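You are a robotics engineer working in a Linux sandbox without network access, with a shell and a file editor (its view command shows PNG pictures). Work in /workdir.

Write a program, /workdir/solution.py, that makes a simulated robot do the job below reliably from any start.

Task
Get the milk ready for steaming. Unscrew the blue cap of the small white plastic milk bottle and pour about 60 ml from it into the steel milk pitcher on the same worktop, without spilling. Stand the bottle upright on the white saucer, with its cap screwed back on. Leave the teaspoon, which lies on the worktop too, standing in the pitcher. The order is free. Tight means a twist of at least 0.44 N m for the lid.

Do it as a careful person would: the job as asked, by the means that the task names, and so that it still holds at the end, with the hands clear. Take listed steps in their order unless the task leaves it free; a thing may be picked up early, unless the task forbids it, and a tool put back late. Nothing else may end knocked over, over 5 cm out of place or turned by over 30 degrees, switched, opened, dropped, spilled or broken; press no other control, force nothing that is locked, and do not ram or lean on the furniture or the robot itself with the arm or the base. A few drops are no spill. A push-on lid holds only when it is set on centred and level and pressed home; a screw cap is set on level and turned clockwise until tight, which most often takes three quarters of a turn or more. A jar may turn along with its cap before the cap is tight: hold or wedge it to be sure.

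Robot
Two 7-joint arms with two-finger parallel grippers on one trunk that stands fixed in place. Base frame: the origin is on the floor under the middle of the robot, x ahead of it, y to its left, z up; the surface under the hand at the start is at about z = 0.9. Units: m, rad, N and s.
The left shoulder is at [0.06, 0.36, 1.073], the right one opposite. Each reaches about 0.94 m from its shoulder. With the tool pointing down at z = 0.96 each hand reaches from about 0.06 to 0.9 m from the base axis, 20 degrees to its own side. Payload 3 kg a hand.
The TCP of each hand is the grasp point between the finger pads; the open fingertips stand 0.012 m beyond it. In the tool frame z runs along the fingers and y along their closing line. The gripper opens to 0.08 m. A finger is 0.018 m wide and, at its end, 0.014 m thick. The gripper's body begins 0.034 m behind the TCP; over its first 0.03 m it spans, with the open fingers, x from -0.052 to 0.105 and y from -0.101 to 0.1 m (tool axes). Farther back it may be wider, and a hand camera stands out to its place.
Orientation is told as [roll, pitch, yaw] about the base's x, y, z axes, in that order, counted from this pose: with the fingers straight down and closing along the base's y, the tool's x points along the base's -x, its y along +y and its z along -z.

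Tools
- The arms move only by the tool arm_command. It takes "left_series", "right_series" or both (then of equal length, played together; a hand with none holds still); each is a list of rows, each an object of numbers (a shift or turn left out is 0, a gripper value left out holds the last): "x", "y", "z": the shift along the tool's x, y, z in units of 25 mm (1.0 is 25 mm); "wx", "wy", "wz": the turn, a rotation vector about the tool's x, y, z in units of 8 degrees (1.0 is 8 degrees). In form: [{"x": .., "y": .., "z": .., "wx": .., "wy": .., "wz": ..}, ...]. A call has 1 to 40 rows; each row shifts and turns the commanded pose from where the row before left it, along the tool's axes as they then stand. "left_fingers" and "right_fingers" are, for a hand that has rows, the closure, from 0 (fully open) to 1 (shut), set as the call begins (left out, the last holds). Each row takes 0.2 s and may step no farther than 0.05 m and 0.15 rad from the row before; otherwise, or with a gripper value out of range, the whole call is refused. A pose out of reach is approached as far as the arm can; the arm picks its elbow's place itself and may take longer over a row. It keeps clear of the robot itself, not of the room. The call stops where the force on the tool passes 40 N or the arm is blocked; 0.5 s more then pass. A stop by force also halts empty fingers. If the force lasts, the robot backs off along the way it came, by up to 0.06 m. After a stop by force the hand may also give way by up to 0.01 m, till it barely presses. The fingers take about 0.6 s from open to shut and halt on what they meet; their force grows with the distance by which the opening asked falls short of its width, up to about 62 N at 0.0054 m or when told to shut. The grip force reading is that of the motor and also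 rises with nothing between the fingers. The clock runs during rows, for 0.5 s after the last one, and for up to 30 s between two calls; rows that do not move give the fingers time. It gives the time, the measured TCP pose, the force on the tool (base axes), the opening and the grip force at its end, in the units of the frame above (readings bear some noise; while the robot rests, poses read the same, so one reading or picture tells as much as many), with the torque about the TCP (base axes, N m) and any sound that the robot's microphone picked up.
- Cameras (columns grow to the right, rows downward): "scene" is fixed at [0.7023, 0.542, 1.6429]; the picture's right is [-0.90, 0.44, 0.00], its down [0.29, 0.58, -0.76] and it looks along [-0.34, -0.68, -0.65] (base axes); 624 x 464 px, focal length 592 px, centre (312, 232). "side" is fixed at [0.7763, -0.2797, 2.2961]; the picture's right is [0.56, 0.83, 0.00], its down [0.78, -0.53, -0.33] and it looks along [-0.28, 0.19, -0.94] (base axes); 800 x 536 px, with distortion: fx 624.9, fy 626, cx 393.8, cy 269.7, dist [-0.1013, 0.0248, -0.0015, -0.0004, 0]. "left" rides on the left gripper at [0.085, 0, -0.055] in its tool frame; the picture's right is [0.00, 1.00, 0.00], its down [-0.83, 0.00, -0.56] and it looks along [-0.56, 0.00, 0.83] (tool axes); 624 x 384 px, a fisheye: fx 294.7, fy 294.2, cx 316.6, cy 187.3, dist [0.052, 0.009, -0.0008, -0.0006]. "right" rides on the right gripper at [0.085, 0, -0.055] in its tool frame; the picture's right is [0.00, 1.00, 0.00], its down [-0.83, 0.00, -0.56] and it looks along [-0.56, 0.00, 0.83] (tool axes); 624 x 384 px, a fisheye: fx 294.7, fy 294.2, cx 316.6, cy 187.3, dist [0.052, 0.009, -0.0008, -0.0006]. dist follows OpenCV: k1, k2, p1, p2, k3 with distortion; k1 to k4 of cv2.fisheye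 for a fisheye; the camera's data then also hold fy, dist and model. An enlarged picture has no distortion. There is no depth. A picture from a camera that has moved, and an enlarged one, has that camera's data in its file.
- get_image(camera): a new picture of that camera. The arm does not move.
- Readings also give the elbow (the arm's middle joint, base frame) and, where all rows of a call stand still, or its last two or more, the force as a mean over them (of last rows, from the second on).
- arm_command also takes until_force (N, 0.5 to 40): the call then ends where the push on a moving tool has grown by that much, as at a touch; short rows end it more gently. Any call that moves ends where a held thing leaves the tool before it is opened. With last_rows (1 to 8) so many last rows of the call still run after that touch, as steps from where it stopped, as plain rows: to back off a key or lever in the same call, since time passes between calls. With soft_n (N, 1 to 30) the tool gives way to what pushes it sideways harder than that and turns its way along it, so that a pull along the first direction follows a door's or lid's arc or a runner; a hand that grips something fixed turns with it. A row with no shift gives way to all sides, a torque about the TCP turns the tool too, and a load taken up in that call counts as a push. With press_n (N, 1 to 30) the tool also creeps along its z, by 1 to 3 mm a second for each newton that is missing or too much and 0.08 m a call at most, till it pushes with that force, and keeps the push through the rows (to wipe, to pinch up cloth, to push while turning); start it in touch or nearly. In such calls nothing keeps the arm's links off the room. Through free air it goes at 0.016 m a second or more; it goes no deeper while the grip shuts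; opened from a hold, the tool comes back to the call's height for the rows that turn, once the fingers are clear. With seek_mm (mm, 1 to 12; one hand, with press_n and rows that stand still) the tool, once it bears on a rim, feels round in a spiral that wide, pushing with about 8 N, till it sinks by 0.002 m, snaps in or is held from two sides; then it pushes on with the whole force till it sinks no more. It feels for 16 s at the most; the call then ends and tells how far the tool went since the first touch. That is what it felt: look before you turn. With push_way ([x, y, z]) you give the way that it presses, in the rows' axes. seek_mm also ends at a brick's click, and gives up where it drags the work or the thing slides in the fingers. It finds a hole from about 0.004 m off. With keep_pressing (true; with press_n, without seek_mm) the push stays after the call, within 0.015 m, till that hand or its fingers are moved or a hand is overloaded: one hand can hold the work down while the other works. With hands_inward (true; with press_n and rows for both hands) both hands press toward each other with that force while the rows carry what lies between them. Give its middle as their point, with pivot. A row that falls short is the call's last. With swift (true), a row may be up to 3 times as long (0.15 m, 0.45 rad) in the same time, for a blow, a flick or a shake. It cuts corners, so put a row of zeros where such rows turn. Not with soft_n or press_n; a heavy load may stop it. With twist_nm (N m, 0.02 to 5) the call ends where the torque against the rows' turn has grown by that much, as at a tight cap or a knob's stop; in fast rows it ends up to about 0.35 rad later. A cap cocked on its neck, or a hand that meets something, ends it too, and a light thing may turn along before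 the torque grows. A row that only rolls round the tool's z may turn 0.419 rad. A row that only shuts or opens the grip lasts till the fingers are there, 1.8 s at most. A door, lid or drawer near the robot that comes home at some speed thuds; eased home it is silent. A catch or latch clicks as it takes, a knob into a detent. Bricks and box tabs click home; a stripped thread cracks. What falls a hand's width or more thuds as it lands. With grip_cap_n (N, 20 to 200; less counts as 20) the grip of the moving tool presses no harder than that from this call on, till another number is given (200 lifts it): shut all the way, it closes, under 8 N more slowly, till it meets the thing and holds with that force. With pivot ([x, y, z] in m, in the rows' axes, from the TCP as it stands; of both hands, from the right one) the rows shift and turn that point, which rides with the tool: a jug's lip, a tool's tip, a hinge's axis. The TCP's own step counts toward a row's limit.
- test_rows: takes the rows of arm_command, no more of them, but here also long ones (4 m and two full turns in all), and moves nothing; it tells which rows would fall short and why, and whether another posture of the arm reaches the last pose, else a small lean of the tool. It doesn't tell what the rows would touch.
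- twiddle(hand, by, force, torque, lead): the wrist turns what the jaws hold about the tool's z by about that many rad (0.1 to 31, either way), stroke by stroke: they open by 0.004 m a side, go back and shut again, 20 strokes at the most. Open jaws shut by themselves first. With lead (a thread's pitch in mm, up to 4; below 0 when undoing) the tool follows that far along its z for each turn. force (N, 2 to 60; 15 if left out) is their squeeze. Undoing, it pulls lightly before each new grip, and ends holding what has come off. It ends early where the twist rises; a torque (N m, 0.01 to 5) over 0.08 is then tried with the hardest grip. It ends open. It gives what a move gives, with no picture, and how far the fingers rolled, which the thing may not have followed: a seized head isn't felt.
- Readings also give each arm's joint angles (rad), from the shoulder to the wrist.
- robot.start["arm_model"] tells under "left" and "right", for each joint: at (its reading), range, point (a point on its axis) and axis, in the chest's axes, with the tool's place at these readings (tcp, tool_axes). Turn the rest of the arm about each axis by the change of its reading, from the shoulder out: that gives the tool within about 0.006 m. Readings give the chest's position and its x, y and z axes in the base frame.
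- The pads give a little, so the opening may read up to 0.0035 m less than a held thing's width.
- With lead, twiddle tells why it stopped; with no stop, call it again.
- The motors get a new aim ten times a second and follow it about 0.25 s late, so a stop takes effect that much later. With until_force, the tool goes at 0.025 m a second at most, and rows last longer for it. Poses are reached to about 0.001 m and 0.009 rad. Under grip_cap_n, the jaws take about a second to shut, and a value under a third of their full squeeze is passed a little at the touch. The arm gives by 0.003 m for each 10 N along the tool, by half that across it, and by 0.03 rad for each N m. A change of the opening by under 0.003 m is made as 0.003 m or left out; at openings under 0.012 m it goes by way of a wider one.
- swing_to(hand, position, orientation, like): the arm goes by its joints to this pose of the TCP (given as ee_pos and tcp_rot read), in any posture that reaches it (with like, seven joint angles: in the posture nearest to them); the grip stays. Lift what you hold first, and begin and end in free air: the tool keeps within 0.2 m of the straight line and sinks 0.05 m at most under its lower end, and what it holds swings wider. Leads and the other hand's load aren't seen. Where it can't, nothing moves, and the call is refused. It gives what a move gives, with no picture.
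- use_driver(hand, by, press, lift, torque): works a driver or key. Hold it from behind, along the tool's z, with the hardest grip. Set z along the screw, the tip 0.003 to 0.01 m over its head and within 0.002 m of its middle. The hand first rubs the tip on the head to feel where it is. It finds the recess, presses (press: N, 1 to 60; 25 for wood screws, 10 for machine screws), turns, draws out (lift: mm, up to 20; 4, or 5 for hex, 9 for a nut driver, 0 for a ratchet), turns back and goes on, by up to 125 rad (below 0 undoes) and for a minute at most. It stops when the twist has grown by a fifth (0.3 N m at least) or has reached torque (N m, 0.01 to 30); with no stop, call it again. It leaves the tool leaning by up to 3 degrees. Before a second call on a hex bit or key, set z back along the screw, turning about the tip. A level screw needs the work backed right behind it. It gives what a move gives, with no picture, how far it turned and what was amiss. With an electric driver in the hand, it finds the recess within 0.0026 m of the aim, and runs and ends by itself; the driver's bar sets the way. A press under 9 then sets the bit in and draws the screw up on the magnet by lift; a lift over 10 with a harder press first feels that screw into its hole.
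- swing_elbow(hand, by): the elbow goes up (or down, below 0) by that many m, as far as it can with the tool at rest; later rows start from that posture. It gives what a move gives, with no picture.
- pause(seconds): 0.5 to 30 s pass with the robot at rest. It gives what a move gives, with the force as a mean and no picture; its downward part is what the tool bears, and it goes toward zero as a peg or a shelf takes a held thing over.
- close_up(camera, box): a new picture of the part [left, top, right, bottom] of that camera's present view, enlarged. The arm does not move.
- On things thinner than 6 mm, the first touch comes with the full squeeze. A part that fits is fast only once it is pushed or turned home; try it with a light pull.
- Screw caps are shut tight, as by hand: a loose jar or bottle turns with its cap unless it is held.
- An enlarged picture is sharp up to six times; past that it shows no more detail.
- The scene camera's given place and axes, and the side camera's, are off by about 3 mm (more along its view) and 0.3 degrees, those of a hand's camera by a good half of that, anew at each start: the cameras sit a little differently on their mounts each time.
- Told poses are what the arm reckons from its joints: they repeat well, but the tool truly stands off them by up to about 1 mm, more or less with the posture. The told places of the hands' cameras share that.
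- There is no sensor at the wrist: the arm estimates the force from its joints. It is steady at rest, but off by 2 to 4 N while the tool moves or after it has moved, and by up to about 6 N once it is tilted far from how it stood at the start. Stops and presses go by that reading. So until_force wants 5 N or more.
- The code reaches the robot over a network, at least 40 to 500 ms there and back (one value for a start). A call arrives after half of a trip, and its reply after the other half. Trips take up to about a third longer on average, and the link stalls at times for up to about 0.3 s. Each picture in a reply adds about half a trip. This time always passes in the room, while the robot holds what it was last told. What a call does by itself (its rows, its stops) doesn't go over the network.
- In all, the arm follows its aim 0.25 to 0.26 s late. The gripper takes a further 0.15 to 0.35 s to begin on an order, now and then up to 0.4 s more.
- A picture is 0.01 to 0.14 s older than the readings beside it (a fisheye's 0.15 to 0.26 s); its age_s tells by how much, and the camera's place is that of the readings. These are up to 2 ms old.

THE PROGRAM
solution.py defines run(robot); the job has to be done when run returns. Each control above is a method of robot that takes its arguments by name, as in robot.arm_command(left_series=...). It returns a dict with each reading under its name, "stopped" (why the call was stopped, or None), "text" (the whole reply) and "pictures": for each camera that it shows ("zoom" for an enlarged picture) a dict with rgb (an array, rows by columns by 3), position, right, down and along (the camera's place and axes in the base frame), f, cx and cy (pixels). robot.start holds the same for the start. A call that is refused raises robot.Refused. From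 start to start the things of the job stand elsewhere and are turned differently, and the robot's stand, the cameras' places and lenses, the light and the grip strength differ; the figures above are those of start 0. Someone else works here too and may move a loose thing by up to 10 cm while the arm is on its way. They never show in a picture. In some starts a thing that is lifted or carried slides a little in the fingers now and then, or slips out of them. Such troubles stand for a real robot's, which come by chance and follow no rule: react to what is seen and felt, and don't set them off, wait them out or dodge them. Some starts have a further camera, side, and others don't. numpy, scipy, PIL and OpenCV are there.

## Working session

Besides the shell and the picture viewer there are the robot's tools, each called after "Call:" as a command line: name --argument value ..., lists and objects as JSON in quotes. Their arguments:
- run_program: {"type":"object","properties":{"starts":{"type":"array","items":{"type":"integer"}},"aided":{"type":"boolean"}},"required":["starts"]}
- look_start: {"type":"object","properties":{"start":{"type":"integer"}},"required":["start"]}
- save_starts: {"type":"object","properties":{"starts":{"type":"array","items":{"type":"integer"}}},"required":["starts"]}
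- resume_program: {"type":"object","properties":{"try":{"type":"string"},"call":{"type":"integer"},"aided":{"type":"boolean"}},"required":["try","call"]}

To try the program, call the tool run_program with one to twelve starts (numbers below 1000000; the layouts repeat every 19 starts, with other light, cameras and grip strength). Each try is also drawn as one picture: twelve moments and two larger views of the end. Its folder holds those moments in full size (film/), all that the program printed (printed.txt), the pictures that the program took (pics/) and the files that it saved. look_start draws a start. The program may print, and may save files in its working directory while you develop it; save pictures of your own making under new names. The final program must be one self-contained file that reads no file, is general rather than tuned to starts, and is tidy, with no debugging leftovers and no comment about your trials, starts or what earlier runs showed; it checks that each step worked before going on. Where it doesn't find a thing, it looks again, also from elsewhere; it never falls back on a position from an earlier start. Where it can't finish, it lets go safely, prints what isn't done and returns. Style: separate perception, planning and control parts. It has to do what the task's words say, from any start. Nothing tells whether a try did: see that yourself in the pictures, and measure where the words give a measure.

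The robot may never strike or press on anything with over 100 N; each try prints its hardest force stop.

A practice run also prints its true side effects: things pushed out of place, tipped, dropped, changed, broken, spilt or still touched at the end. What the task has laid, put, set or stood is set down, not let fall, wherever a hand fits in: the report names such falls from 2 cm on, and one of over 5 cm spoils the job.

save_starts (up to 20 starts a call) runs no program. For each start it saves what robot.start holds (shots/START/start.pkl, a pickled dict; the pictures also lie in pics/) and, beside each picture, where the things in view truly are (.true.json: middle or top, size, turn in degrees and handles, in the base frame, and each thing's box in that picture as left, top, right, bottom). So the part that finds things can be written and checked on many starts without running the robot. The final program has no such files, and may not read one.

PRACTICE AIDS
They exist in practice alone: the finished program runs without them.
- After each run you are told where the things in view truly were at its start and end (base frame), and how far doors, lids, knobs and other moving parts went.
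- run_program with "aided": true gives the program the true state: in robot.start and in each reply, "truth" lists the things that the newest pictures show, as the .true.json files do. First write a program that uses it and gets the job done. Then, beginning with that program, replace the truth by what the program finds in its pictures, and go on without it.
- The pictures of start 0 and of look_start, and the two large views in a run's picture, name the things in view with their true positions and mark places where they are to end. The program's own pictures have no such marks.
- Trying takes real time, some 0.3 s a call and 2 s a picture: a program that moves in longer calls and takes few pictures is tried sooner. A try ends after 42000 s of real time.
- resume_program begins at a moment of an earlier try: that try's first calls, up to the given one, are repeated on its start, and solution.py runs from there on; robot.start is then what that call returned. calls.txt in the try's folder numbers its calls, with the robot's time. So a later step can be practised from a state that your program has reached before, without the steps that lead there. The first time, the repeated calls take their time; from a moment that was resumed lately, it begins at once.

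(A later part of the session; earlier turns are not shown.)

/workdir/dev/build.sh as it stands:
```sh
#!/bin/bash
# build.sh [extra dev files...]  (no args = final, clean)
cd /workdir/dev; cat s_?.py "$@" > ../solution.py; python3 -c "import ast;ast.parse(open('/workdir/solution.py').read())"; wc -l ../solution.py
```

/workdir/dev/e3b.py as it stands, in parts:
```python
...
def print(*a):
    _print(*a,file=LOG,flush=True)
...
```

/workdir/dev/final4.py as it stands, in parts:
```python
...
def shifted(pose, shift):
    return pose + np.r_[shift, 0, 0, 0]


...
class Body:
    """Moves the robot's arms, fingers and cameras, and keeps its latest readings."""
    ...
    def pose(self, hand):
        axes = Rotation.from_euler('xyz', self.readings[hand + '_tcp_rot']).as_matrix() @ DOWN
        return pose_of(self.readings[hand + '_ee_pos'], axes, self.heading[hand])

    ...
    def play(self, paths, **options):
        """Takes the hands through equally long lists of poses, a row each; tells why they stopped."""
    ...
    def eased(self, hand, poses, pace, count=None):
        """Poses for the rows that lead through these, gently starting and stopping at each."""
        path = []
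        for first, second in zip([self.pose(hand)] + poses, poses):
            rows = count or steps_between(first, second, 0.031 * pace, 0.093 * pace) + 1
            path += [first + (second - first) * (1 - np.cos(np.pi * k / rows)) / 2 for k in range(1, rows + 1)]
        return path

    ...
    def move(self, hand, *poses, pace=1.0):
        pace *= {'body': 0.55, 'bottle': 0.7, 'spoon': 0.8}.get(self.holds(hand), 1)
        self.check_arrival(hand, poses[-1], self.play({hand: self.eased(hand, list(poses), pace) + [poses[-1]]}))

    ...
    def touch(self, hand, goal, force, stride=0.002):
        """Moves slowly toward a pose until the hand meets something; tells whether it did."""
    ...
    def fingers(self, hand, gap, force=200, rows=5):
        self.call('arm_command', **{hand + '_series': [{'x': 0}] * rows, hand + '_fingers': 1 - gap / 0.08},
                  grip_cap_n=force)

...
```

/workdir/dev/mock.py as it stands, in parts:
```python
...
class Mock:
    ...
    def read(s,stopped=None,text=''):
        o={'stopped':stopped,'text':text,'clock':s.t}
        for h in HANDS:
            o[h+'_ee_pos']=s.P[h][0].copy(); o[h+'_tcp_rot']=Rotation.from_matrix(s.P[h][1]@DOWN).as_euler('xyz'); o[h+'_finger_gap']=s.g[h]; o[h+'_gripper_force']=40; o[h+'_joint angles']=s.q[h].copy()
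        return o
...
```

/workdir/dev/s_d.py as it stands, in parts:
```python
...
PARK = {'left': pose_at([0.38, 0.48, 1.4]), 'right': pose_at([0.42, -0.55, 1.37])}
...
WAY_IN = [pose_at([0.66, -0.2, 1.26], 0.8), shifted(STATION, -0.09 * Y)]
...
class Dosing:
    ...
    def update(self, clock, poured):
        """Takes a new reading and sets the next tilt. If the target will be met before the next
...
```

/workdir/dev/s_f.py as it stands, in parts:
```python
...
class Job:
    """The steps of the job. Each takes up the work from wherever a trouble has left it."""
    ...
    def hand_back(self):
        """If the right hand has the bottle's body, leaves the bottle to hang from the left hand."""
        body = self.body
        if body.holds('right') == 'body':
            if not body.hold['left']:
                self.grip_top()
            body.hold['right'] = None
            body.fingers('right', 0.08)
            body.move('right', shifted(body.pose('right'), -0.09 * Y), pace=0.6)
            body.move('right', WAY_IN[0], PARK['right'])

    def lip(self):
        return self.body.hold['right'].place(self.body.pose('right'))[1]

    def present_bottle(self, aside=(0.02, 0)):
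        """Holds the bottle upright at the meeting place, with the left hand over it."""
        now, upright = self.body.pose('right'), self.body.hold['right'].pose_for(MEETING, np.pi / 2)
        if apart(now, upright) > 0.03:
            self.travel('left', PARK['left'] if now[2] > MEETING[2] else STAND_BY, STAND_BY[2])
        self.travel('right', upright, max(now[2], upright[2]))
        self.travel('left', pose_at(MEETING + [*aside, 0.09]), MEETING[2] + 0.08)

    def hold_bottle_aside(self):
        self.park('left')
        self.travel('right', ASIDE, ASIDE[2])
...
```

```bash
cd /workdir/dev; python3 - <<'E'
s=open('s_f.py').read()
old="""            body.fingers('right', 0.08)
            body.move('right', shifted(body.pose('right'), -0.09 * Y), pace=0.6)
            body.move('right', WAY_IN[0], PARK['right'])
"""
new='''            body.fingers('right', 0.08)
            self.draw_off_bottle()
            body.move('right', WAY_IN[0], PARK['right'])

    def draw_off_bottle(self):
        """Draws the open right hand off the hanging bottle. If a finger catches on it, the bottle is turned to
        and fro, never hard enough to loosen the cap."""
        body = self.body
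        around, hanging = body.pose('right'), body.pose('left')
        for swing in 0.25, 0.35, 0.45, 0.55:
            if not body.touch('right', shifted(around, -0.025 * Y), 10.0, 0.004):
                break
            body.play({'right': body.eased('right', [around], 0.5)})
            for angle, twist in (-swing, 1.0), (swing, 0.3):
                body.play({'left': body.eased('left', [hanging + [0, 0, 0, angle, 0, 0]], 0.3)}, twist_nm=twist)
        body.move('right', shifted(around, -0.09 * Y), pace=0.6)
'''
assert s.count(old)==1
open('s_f.py','w').write(s.replace(old,new))
E
cat > x9.py <<'E'

def run(robot):
    job = Job.__new__(Job); body = job.body = Body(robot); body.heading.update(left=-0.58, right=np.pi / 2)
    call = body.call
    def logged(control, **kw):
        r = call(control, **kw)
        print([k[0] for k in kw if 'series' in k], kw.get('twist_nm'), 'L', r['left_tcp_rot'][2], r['left_contact_force'], r['left_ft_torque'][2], 'R', r['right_ee_pos'][1], r['right_contact_force'], r['right_finger_gap'], (r['stopped'] or '')[:80])
        return r
    body.call = logged
    job.draw_off_bottle()
E
./build.sh x9.py
```

```text
1901 ../solution.py
```

Call:
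resume_program --try "036_start114000" --call 146

```text
start 114000: the program ran to its end; ended at 271 s after 14 calls; force stops 0; side effects: milk/cap is still touched; picture: runs/040_start114000/film.png
truly, at the start (base frame, m): milk bottle middle [0.46, -0.156, 0.976], turned -157.0 degrees; milk pitcher middle [0.346, -0.009, 0.948], turned -156.0 degrees; saucer middle [0.659, -0.163, 0.909], turned 23.0 degrees; teaspoon middle [0.736, -0.018, 0.907], turned -20.0 degrees; steam wand middle [0.471, 0.325, 1.104], turned to 42.0 degrees (shut 0.0, open 65.0); lid middle [0.46, -0.156, 1.048], turned -158.0 degrees; power button middle [0.495, 0.405, 1.164], slid to -0.0 (shut 0.0, open 0.002); chocolate syrup lid middle [0.288, -0.534, 1.104], turned to 163.0 degrees (shut 0.0, open 165.0); espresso button middle [0.521, 0.417, 1.164], slid to -0.0 (shut 0.0, open 0.002); long coffee button middle [0.546, 0.429, 1.164], slid to -0.0 (shut 0.0, open 0.002); steam dial middle [0.537, 0.415, 1.123], turned to 0.0 degrees (shut 0.0, open -60.0); stemmed glass middle [0.355, -0.465, 0.981], turned 90.0 degrees; rinse button middle [0.572, 0.44, 1.164], slid to -0.0 (shut 0.0, open 0.002); shot glass middle [0.511, -0.509, 0.934], turned 20.0 degrees
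truly, at the end (base frame, m): milk bottle middle [0.525, 0.04, 1.162], turned 168.0 degrees; milk pitcher middle [0.346, -0.009, 0.948], turned -156.0 degrees; saucer middle [0.659, -0.163, 0.909], turned 23.0 degrees; teaspoon middle [0.736, -0.018, 0.907], turned -20.0 degrees; lid middle [0.524, 0.04, 1.234], turned 169.0 degrees; steam wand middle [0.471, 0.325, 1.104], turned to 42.0 degrees (shut 0.0, open 65.0); power button middle [0.495, 0.405, 1.164], slid to -0.0 (shut 0.0, open 0.002); espresso button middle [0.521, 0.417, 1.164], slid to -0.0 (shut 0.0, open 0.002); steam dial middle [0.537, 0.415, 1.123], turned to 0.0 degrees (shut 0.0, open -60.0); long coffee button middle [0.546, 0.429, 1.164], slid to -0.0 (shut 0.0, open 0.002); rinse button middle [0.572, 0.44, 1.164], slid to -0.0 (shut 0.0, open 0.002)
truly, parts that move: steam wand turns from 0 (shut) to 65 (open) degrees: 42 at the start, 42 to 42 on the way, 42 at the end; power button slides from 0 (shut) to 2 (open) mm: -0 at the start, -0 to -0 on the way, -0 at the end; chocolate syrup lid turns from 0 (shut) to 165 (open) degrees: 163 at the start, 163 to 163 on the way, 163 at the end; espresso button slides from 0 (shut) to 2 (open) mm: -0 at the start, -0 to -0 on the way, -0 at the end; long coffee button slides from 0 (shut) to 2 (open) mm: -0 at the start, -0 to -0 on the way, -0 at the end; steam dial turns from 0 (shut) to -60 (open) degrees: 0 at the start, 0 to 0 on the way, 0 at the end; rinse button slides from 0 (shut) to 2 (open) mm: -0 at the start, -0 to -0 on the way, -0 at the end
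['r'] None L -0.58 [0.2, -0.5, 0.0] -0.03 R 0.0371 [-1.7, 1.1, -3.2] 0.079 stopped in row 4 (right hand): the force on the tool changed by as much as was a
['r'] None L -0.579 [4.3, 3.7, 0.5] -0.01 R 0.0395 [-3.5, -2.7, -1.6] 0.0794 
['l'] 1.0 L -0.693 [2.1, -2.2, 0.0] 0.24 R 0.0395 [-1.5, 1.9, -2.0] 0.0794 stopped in row 8 (left hand): the torque grew by the amount asked; the commanded
['l'] 0.3 L -0.64 [1.9, -1.0, -2.9] -0.17 R 0.0402 [-1.2, -0.1, -1.5] 0.0794 stopped in row 6 (left hand): the torque grew by the amount asked; the commanded
['r'] None L -0.64 [4.4, -2.7, -2.0] 0.1 R 0.0346 [-3.5, 1.6, -1.6] 0.0794 stopped in row 5 (right hand): the force on the tool changed by as much as was a
['r'] None L -0.63 [5.8, 2.4, 2.0] 0.32 R 0.0397 [-7.4, -2.8, -4.2] 0.079 
['l'] 1.0 L -0.735 [0.6, -2.4, -2.0] 0.23 R 0.0392 [-1.5, 2.9, -3.1] 0.0794 stopped in row 8 (left hand): the torque grew by the amount asked; the commanded
['l'] 0.3 L -0.651 [1.1, 1.5, 1.4] 0.0 R 0.0398 [-2.9, 1.5, -2.9] 0.0794 stopped in row 8 (left hand): the torque grew by the amount asked; the commanded
['r'] None L -0.67 [1.6, -2.3, 0.9] -0.11 R 0.0317 [-3.5, 1.0, -3.4] 0.0794 stopped in row 5 (right hand): the force on the tool changed by as much as was a
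['r'] None L -0.658 [5.9, 5.1, 1.7] 0.16 R 0.0391 [-7.8, -6.1, -3.9] 0.079 
['l'] 1.0 L -0.782 [0.9, -0.8, -0.7] 0.11 R 0.0384 [-2.5, 0.1, -1.7] 0.0794 stopped in row 8 (left hand): the torque grew by the amount asked; the commanded
['l'] 0.3 L -0.667 [1.0, 0.5, -2.1] -0.12 R 0.0392 [-1.9, -1.2, -0.6] 0.0794 stopped in row 9 (left hand): the torque grew by the amount asked; the commanded
['r'] None L -0.669 [-0.3, -0.1, -3.0] -0.02 R 0.0164 [-0.6, -1.1, -0.1] 0.0794 
['r'] None L -0.669 [1.0, -0.4, -2.5] -0.05 R -0.048 [-2.0, -0.7, 0.4] 0.0794
```

```bash
cd /workdir/dev; ./build.sh; for s in 114018 114013 95007 114006; do echo == $s; awk '{print $1,$2,substr($4,1,5)}' ../runs/036_start$s/calls.txt | grep -B4 -A3 "pause" | tr '\n' ';'; echo; grep twiddle ../runs/036_start$s/calls.txt | tr '\n' ';'; echo; done
```

```text
1891 ../solution.py
== 114018
184 327.8 test_;185 328.5 test_;186 337.1 arm_c;187 342.8 arm_c;188 344.9 pause;189 347.6 swing;190 347.9 test_;191 348.6 test_;--;207 390.2 get_i;208 390.4 close;209 390.6 get_i;210 390.7 close;211 393.0 pause;212 394.8 arm_c;213 398.8 arm_c;
48 113.4 s twiddle;118 225.0 s twiddle;
== 114013
176 397.7 close;177 398.4 close;178 399.0 close;179 399.6 close;180 402.3 pause;181 404.4 arm_c;182 409.0 arm_c;183 409.5 test_;--;209 472.6 get_i;210 473.1 close;211 473.8 get_i;212 474.4 close;213 477.1 pause;214 479.2 arm_c;215 483.7 arm_c;
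48 126.5 s twiddle;105 243.1 s twiddle;
== 95007
215 423.5 arm_c;216 423.8 test_;217 424.5 test_;218 432.8 arm_c;219 435.0 pause;220 436.9 arm_c;221 444.6 arm_c;222 444.8 test_;--;280 575.0 get_i;281 575.3 close;282 575.6 get_i;283 576.0 close;284 578.4 pause;285 580.2 arm_c;286 584.6 arm_c;
48 123.7 s twiddle;111 234.4 s twiddle;
== 114006
137 271.4 close;138 275.4 arm_c;139 278.8 arm_c;140 280.3 arm_c;141 282.5 pause;142 284.3 arm_c;143 284.5 test_;144 285.8 arm_c;--;210 402.6 get_i;211 402.8 close;212 403.1 get_i;213 403.3 close;214 405.7 pause;215 407.7 arm_c;216 413.4 arm_c;
48 115.4 s twiddle;110 222.6 s twiddle;
```

```bash
cd /workdir/dev; ls; grep -n "draw_off_bottle" -A45 s_f.py | sed -n 1,140p
```

```text
bak1
bak10
bak11
bak12
bak13
bak2
bak3
bak4
bak5
bak6
bak7
bak8
bak9
build.sh
chk.py
chk2.py
common.py
dbg.py
dbg2.py
e1.py
e2.py
e2r.py
e3b.py
e3r.py
e4r.py
e5r.py
el.py
f1.py
f2.py
f3.py
f4.py
f5.py
fa.py
fa2.py
fa3.py
far.py
far2.py
far3.py
ff.py
ff2.py
final1.py
final2.py
final3.py
final4.py
g0.py
g1.py
g10.py
g11.py
g12.py
g2.py
g4.py
g5.py
g6.py
g7.py
g8.py
g9.py
geo.py
jt.py
jt2.py
jt3.py
k1.py
k2.py
kin0.py
lg.sh
lib0.py
mk2.py
mk3.py
mk4.py
mk5.py
mk6.py
mk7.py
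mo.py
mock.py
mont.py
moved.py
mp.py
names.py
out
ov.py
pf.py
pf2.py
pf3.py
pf4.py
pf5.py
pf6.py
pf7.py
pm.py
probe.py
pud.py
s_a.py
s_b.py
s_c.py
s_d.py
s_e.py
s_f.py
second.py
slides.py
slips2.py
sp1.py
sp2.py
sp3.py
span.py
sq.py
sumr.sh
sv.py
t0.py
t1.py
t10.py
t11.py
t12.py
t13.py
t14.py
t15.py
t16.py
t17.py
t18.py
t19.py
t2.py
t20.py
t21.py
t22.py
t23.py
t24.py
t25.py
t26.py
t3.py
t4.py
t5.py
t6.py
t7.py
t8.py
t9.py
v1.py
v2.py
v3.py
v4.py
vol.py
wet.py
wrap.py
x1.py
x2.py
x3.py
x4.py
x5.py
x6.py
x7.py
x8.py
x9.py
xr.py
295:            self.draw_off_bottle()
296-            body.move('right', WAY_IN[0], PARK['right'])
297-
298:    def draw_off_bottle(self):
299-        """Draws the open right hand off the hanging bottle. If a finger catches on it, the bottle is turned to
300-        and fro, never hard enough to loosen the cap."""
301-        body = self.body
302-        around, hanging = body.pose('right'), body.pose('left')
303-        for swing in 0.25, 0.35, 0.45, 0.55:
304-            if not body.touch('right', shifted(around, -0.025 * Y), 10.0, 0.004):
305-                break
306-            body.play({'right': body.eased('right', [around], 0.5)})
307-            for angle, twist in (-swing, 1.0), (swing, 0.3):
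308-                body.play({'left': body.eased('left', [hanging + [0, 0, 0, angle, 0, 0]], 0.3)}, twist_nm=twist)
309-        body.move('right', shifted(around, -0.09 * Y), pace=0.6)
310-
311-    def lip(self):
312-        return self.body.hold['right'].place(self.body.pose('right'))[1]
313-
314-    def present_bottle(self, aside=(0.02, 0)):
315-        """Holds the bottle upright at the meeting place, with the left hand over it."""
316-        now, upright = self.body.pose('right'), self.body.hold['right'].pose_for(MEETING, np.pi / 2)
317-        if apart(now, upright) > 0.03:
318-            self.travel('left', PARK['left'] if now[2] > MEETING[2] else STAND_BY, STAND_BY[2])
319-        self.travel('right', upright, max(now[2], upright[2]))
320-        self.travel('left', pose_at(MEETING + [*aside, 0.09]), MEETING[2] + 0.08)
321-
322-    def hold_bottle_aside(self):
323-        self.park('left')
324-        self.travel('right', ASIDE, ASIDE[2])
325-
326-    def view_bottle(self):
327-        """Sees how the bottle lies in the right hand, and how the cap lies in the left one if it is there."""
328-        for aside in (0.02, 0), (0.02, 0.015), (0.01, -0.015):
329-            self.present_bottle(aside)
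330-            if self.measure('right', 'left') and (not self.body.hold['left'] or self.measure('left', 'left')):
331-                return
332-        raise Trouble('the top of the bottle or the cap is not to be seen')
333-
334-    def grip_top(self):
335-        """Centres the open left hand on the top of the bottle that the right hand holds, and shuts it."""
336-        body = self.body
337-        body.hold['left'] = None
338-        body.fingers('left', 0.07)
339-        self.view_bottle()
340-        self.present_bottle()
341-        grasp = pose_at(self.lip() + (CAP_GRASP - BOTTLE_HEIGHT) * Z, -np.pi / 2)
342-        body.move('left', shifted(grasp, 0.04 * Z), grasp, pace=0.8)
343-        self.shut_on_top()
```

```bash
cd /workdir/dev; sed -n 262,312p s_f.py; grep -n "def touch" -A22 s_?.py
```

```text
            raise Trouble('the open bottle has been dropped')
        if not body.holder('bottle') and self.planner.cap_pitch(hand, self.places['bottle']) is None:
            self.park(hand)
            self.lift('bottle', other(hand))
        if body.holds(other(hand)) == 'bottle':
            self.put_aside(other(hand), onward[0])
        if body.holds(hand) != 'bottle':
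            self.park(other(hand))
            self.lift('bottle', hand, *onward)

    def hand_over(self):
        """Gives the bottle that hangs from the left hand to the right one, which takes it by its body."""
        body = self.body
        self.park('right')
        option = self.choose([self.planner.offering(body.hold['left'])])
        self.go(option)
        self.mind_load(option)
        body.move('left', option.poses[0])
        body.fingers('right', 0.08, rows=1)
        body.move('right', *WAY_IN)
        body.move('right', STATION, pace=0.5)
        self.take('right', Hold('body', body.pose('right'), turn(Z, np.pi / 2), MEETING))
        if np.linalg.norm(body.pose('left')[4:]) > 0.05:
            self.grip_top()

    def hand_back(self):
        """If the right hand has the bottle's body, leaves the bottle to hang from the left hand."""
        body = self.body
        if body.holds('right') == 'body':
            if not body.hold['left']:
                self.grip_top()
            body.hold['right'] = None
            body.fingers('right', 0.08)
            self.draw_off_bottle()
            body.move('right', WAY_IN[0], PARK['right'])

    def draw_off_bottle(self):
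        """Draws the open right hand off the hanging bottle. If a finger catches on it, the bottle is turned to
        and fro, never hard enough to loosen the cap."""
        body = self.body
        around, hanging = body.pose('right'), body.pose('left')
        for swing in 0.25, 0.35, 0.45, 0.55:
            if not body.touch('right', shifted(around, -0.025 * Y), 10.0, 0.004):
                break
            body.play({'right': body.eased('right', [around], 0.5)})
            for angle, twist in (-swing, 1.0), (swing, 0.3):
                body.play({'left': body.eased('left', [hanging + [0, 0, 0, angle, 0, 0]], 0.3)}, twist_nm=twist)
        body.move('right', shifted(around, -0.09 * Y), pace=0.6)

    def lip(self):
        return self.body.hold['right'].place(self.body.pose('right'))[1]
s_e.py:103:    def touch(self, hand, goal, force, stride=0.002):
s_e.py-104-        """Moves slowly toward a pose until the hand meets something; tells whether it did."""
s_e.py-105-        start = self.pose(hand)
s_e.py-106-        path = list(np.linspace(start, goal, steps_between(start, goal, stride, 0.05) + 1)[1:])
s_e.py-107-        stopped = self.play({hand: path}, until_force=force)
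s_e.py-108-        if stopped and 'as much as was asked' in stopped:
s_e.py-109-            return True
s_e.py-110-        self.check_arrival(hand, goal, stopped, 0.01)
s_e.py-111-        return False
s_e.py-112-
s_e.py-113-    def fingers(self, hand, gap, force=200, rows=5):
s_e.py-114-        self.call('arm_command', **{hand + '_series': [{'x': 0}] * rows, hand + '_fingers': 1 - gap / 0.08},
s_e.py-115-                  grip_cap_n=force)
s_e.py-116-
s_e.py-117-    def grips(self, hand, least, most):
s_e.py-118-        """Whether the fingers press on something whose width lies between these two."""
s_e.py-119-        return least < self.gap(hand) < most and self.readings[hand + '_gripper_force'] > 10
s_e.py-120-
s_e.py-121-    def twiddle(self, hand, **arguments):
s_e.py-122-        before = self.joints(hand)[6]
s_e.py-123-        reply = self.call('twiddle', hand=hand, **arguments)
s_e.py-124-        self.heading[hand] += (self.joints(hand)[6] - before) * (1 if hand == 'left' else -1)
s_e.py-125-        return reply
```

```bash
cd /workdir; ls; ls tries 2>/dev/null | tail -20; cat dev/chk.py | head -60
```

```text
dev
pics
runs
shots
solution.py
start0
import glob,json,os,sys
for f in 'abc': exec(open(f'/workdir/dev/s_{f}.py').read())
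from PIL import Image, ImageDraw
def view(f):
    p=json.load(open(f[:-3]+'json')); p['rgb']=np.array(Image.open(f).convert('RGB')); return View(p,'left',np.zeros(6))
ds=sorted(glob.glob(f'/workdir/runs/{sys.argv[1]}_start*')); sheet=Image.new('RGB',(6*260,6*200))
for n,d in enumerate(ds):
    s=d.split('start')[-1]; fs=sorted(glob.glob(d+'/pics/*.png')); runs=[[]]
    for f in fs:
        if f.endswith('zoom.png'): runs[-1].append(f)
        else: runs.append([])
    seq=max(runs,key=len); v=view(seq[0]); h,w=v.grey.shape
    ray=v.axes@[(w/2-v.picture['cx'])/v.picture['f'],(h/2-v.picture['cy'])/v.picture['f'],1]; p=v.position+ray*(TABLE+.07-v.position[2])/ray[2]
    place,fit=max((refine('pitcher',v,np.r_[p[:2],TABLE,a]) for a in (0,1.57,3.14,-1.57)),key=lambda r:r[1]); place,fit=refine('pitcher',v,place)
    R=np.array([milk_level(view(f),place,.025,.08) for f in seq]); hs=R[:,0]; h0=np.median(hs[:3])
    print(s,f'rim fit {fit:.2f} level {h0*1e3:.1f} -> {hs[-1]*1e3:.1f} mm  poured {milk_below(hs[-1])-milk_below(h0):.1f} ml  min fit {R[:,1].min():.2f} n {len(seq)} twiddles',open(d+'/calls.txt').read().count('twiddle'),open(d+'/printed.txt').read().strip().replace('\n',' / '))
    last=[f for f in fs if f.endswith('zoom.png')][-1]
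    for k,(f,t) in enumerate(((seq[-1],'after pour'),(last,'last look'),(sorted(glob.glob(d+'/film/*.png'))[-1],'end'))):
        im=Image.open(f).convert('RGB'); im.thumbnail((258,198)); ImageDraw.Draw(im).text((2,2),f'{s} {t}',fill='yellow'); sheet.paste(im,((n%2*3+k)*260,n//2*200))
sheet.save('out/a.png')
```

```bash
cd /workdir/dev; sed -i 's/for swing in 0.25, 0.35, 0.45, 0.55:/for swing in np.linspace(0.25, 0.55, 7):/' s_f.py; ./build.sh; python3 names.py; cp ../solution.py final5.py; mkdir -p bak14; cp s_?.py bak14/; md5sum ../solution.py; wc -l ../solution.py; awk 'length>120' ../solution.py | wc -l; diff final4.py final5.py; python3 chk.py 036
```

```text
1891 ../solution.py
undefined set()
unused ['run', '__init__', '__init__', '__init__', '__init__', '__init__', '__init__', '__init__', '__init__', '__init__', '__init__'] []
self? {'__dict__'}
long []
7c206734e66b5205ec95b45f4991db28  ../solution.py
1891 ../solution.py
0
1529c1529
<             body.move('right', shifted(body.pose('right'), -0.09 * Y), pace=0.6)
---
>             self.draw_off_bottle()
1530a1531,1543
> 
>     def draw_off_bottle(self):
>         """Draws the open right hand off the hanging bottle. If a finger catches on it, the bottle is turned to
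>         and fro, never hard enough to loosen the cap."""
>         body = self.body
>         around, hanging = body.pose('right'), body.pose('left')
>         for swing in np.linspace(0.25, 0.55, 7):
>             if not body.touch('right', shifted(around, -0.025 * Y), 10.0, 0.004):
>                 break
>             body.play({'right': body.eased('right', [around], 0.5)})
>             for angle, twist in (-swing, 1.0), (swing, 0.3):
>                 body.play({'left': body.eased('left', [hanging + [0, 0, 0, angle, 0, 0]], 0.3)}, twist_nm=twist)
>         body.move('right', shifted(around, -0.09 * Y), pace=0.6)
114000 rim fit 0.71 level 47.9 -> 62.4 mm  poured 59.6 ml  min fit 0.62 n 18 twiddles 2 Trouble: the left hand did not get where it was sent (stopped in row 5 (left hand): the held thing left the tool; the commanded pose is now the measured one) / Trouble: the right hand did not get where it was sent (stopped in row 5 (right hand): the force on the tool passed its limit at 55 N (the readings are from after the stop); the commanded pose is now the measured one) / Trouble: no clear way was found / Trouble: the right hand did not get where it was sent (stopped in row 4 (right hand): the force on the tool passed its limit at 48 N (the readings are from after the stop); the commanded pose is now the measured one) / Trouble: the right hand did not get where it was sent (stopped in row 4 (right hand): the force on the tool passed its limit at 64 N (the readings are from after the stop); the commanded pose is now the measured one) / Trouble: no clear way was found
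114002 rim fit 0.74 level 48.6 -> 62.9 mm  poured 58.5 ml  min fit 0.65 n 14 twiddles 2 
114006 rim fit 0.74 level 48.1 -> 62.4 mm  poured 58.7 ml  min fit 0.72 n 14 twiddles 2 Trouble: the right hand did not get where it was sent (stopped in row 5 (right hand): the held thing left the tool; the commanded pose is now the measured one)
114007 rim fit 0.80 level 48.9 -> 62.9 mm  poured 57.1 ml  min fit 0.77 n 12 twiddles 2 
114008 rim fit 0.81 level 47.6 -> 62.5 mm  poured 61.3 ml  min fit 0.69 n 14 twiddles 2 
114009 rim fit 0.86 level 48.4 -> 63.2 mm  poured 60.5 ml  min fit 0.70 n 15 twiddles 2 
114012 rim fit 0.78 level 47.7 -> 62.5 mm  poured 60.9 ml  min fit 0.62 n 14 twiddles 2 
114013 rim fit 0.75 level 48.1 -> 61.7 mm  poured 56.1 ml  min fit 0.55 n 12 twiddles 2 Trouble: the pitcher is not where it was
114015 rim fit 0.75 level 48.8 -> 63.8 mm  poured 61.0 ml  min fit 0.59 n 13 twiddles 2 
114016 rim fit 0.86 level 48.8 -> 62.7 mm  poured 56.8 ml  min fit 0.73 n 11 twiddles 2 
114018 rim fit 0.78 level 47.3 -> 61.9 mm  poured 60.4 ml  min fit 0.50 n 18 twiddles 2 Trouble: the left hand did not get where it was sent (it fell short)
95007 rim fit 0.77 level 48.1 -> 61.9 mm  poured 56.8 ml  min fit 0.54 n 14 twiddles 2 Trouble: the right hand did not get where it was sent (stopped in row 39 (right hand): the held thing left the tool; the commanded pose is now the measured one)
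```

View /workdir/dev/out/a.png

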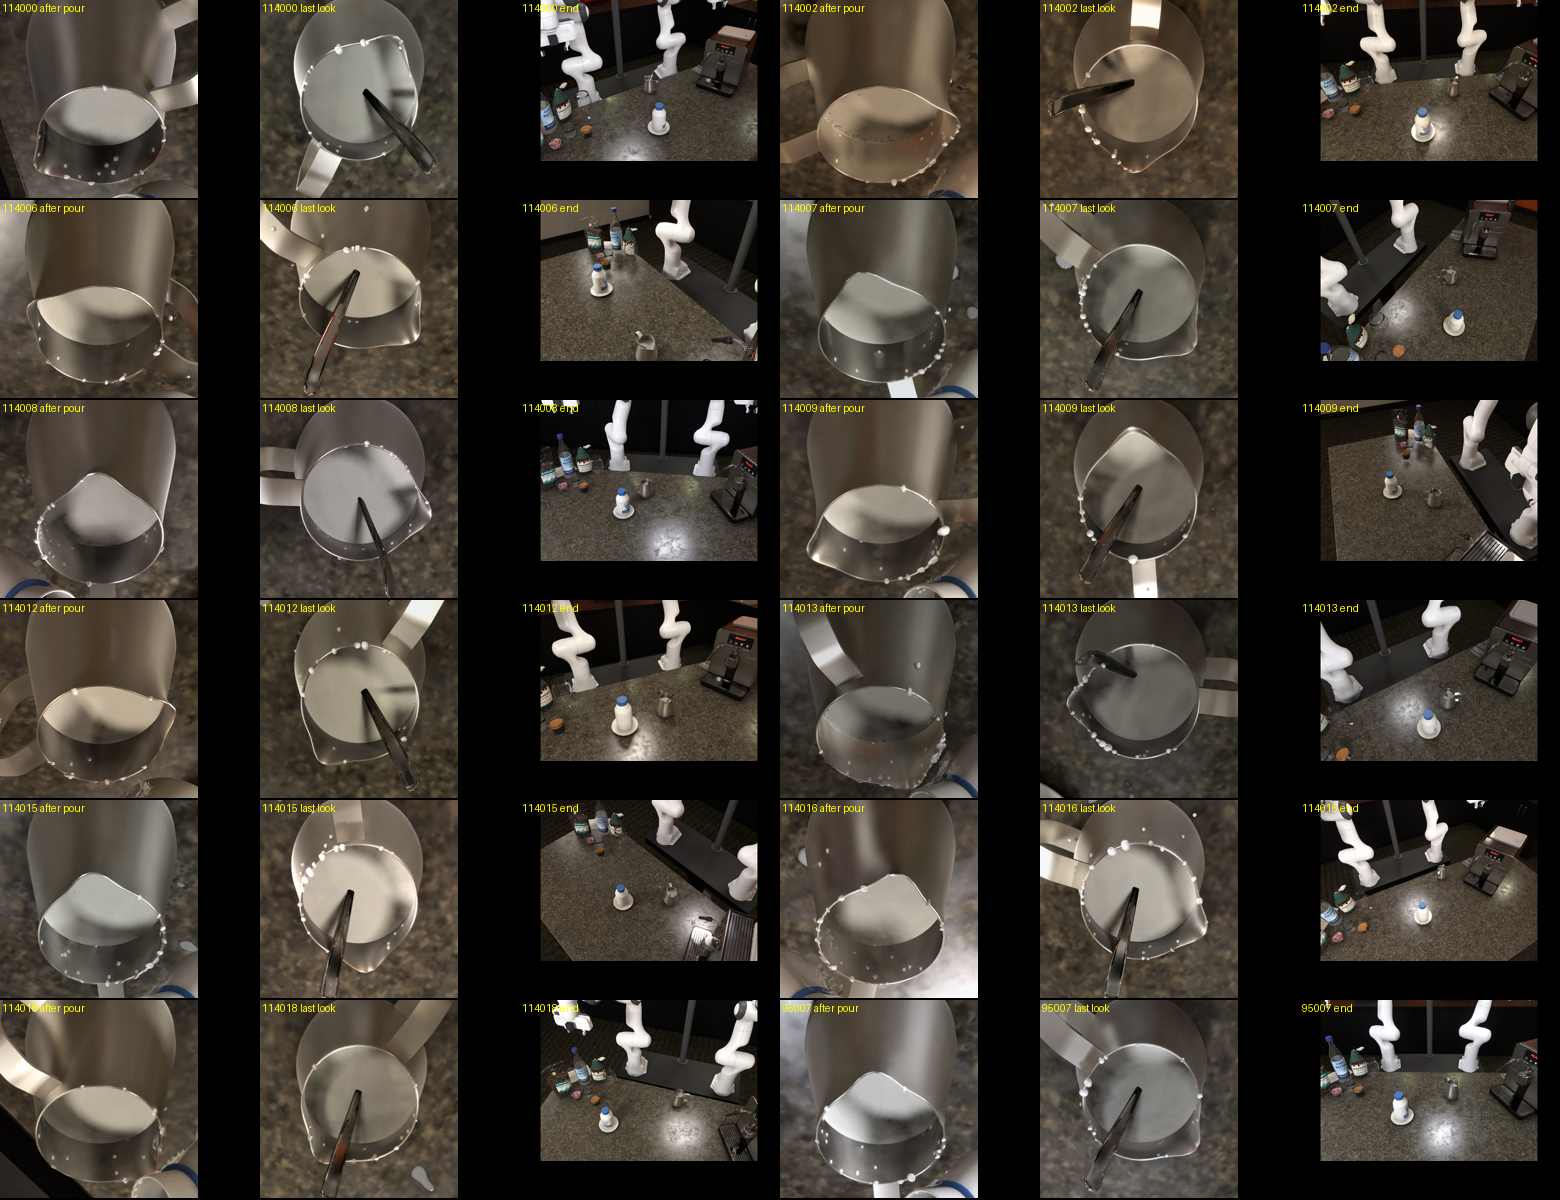

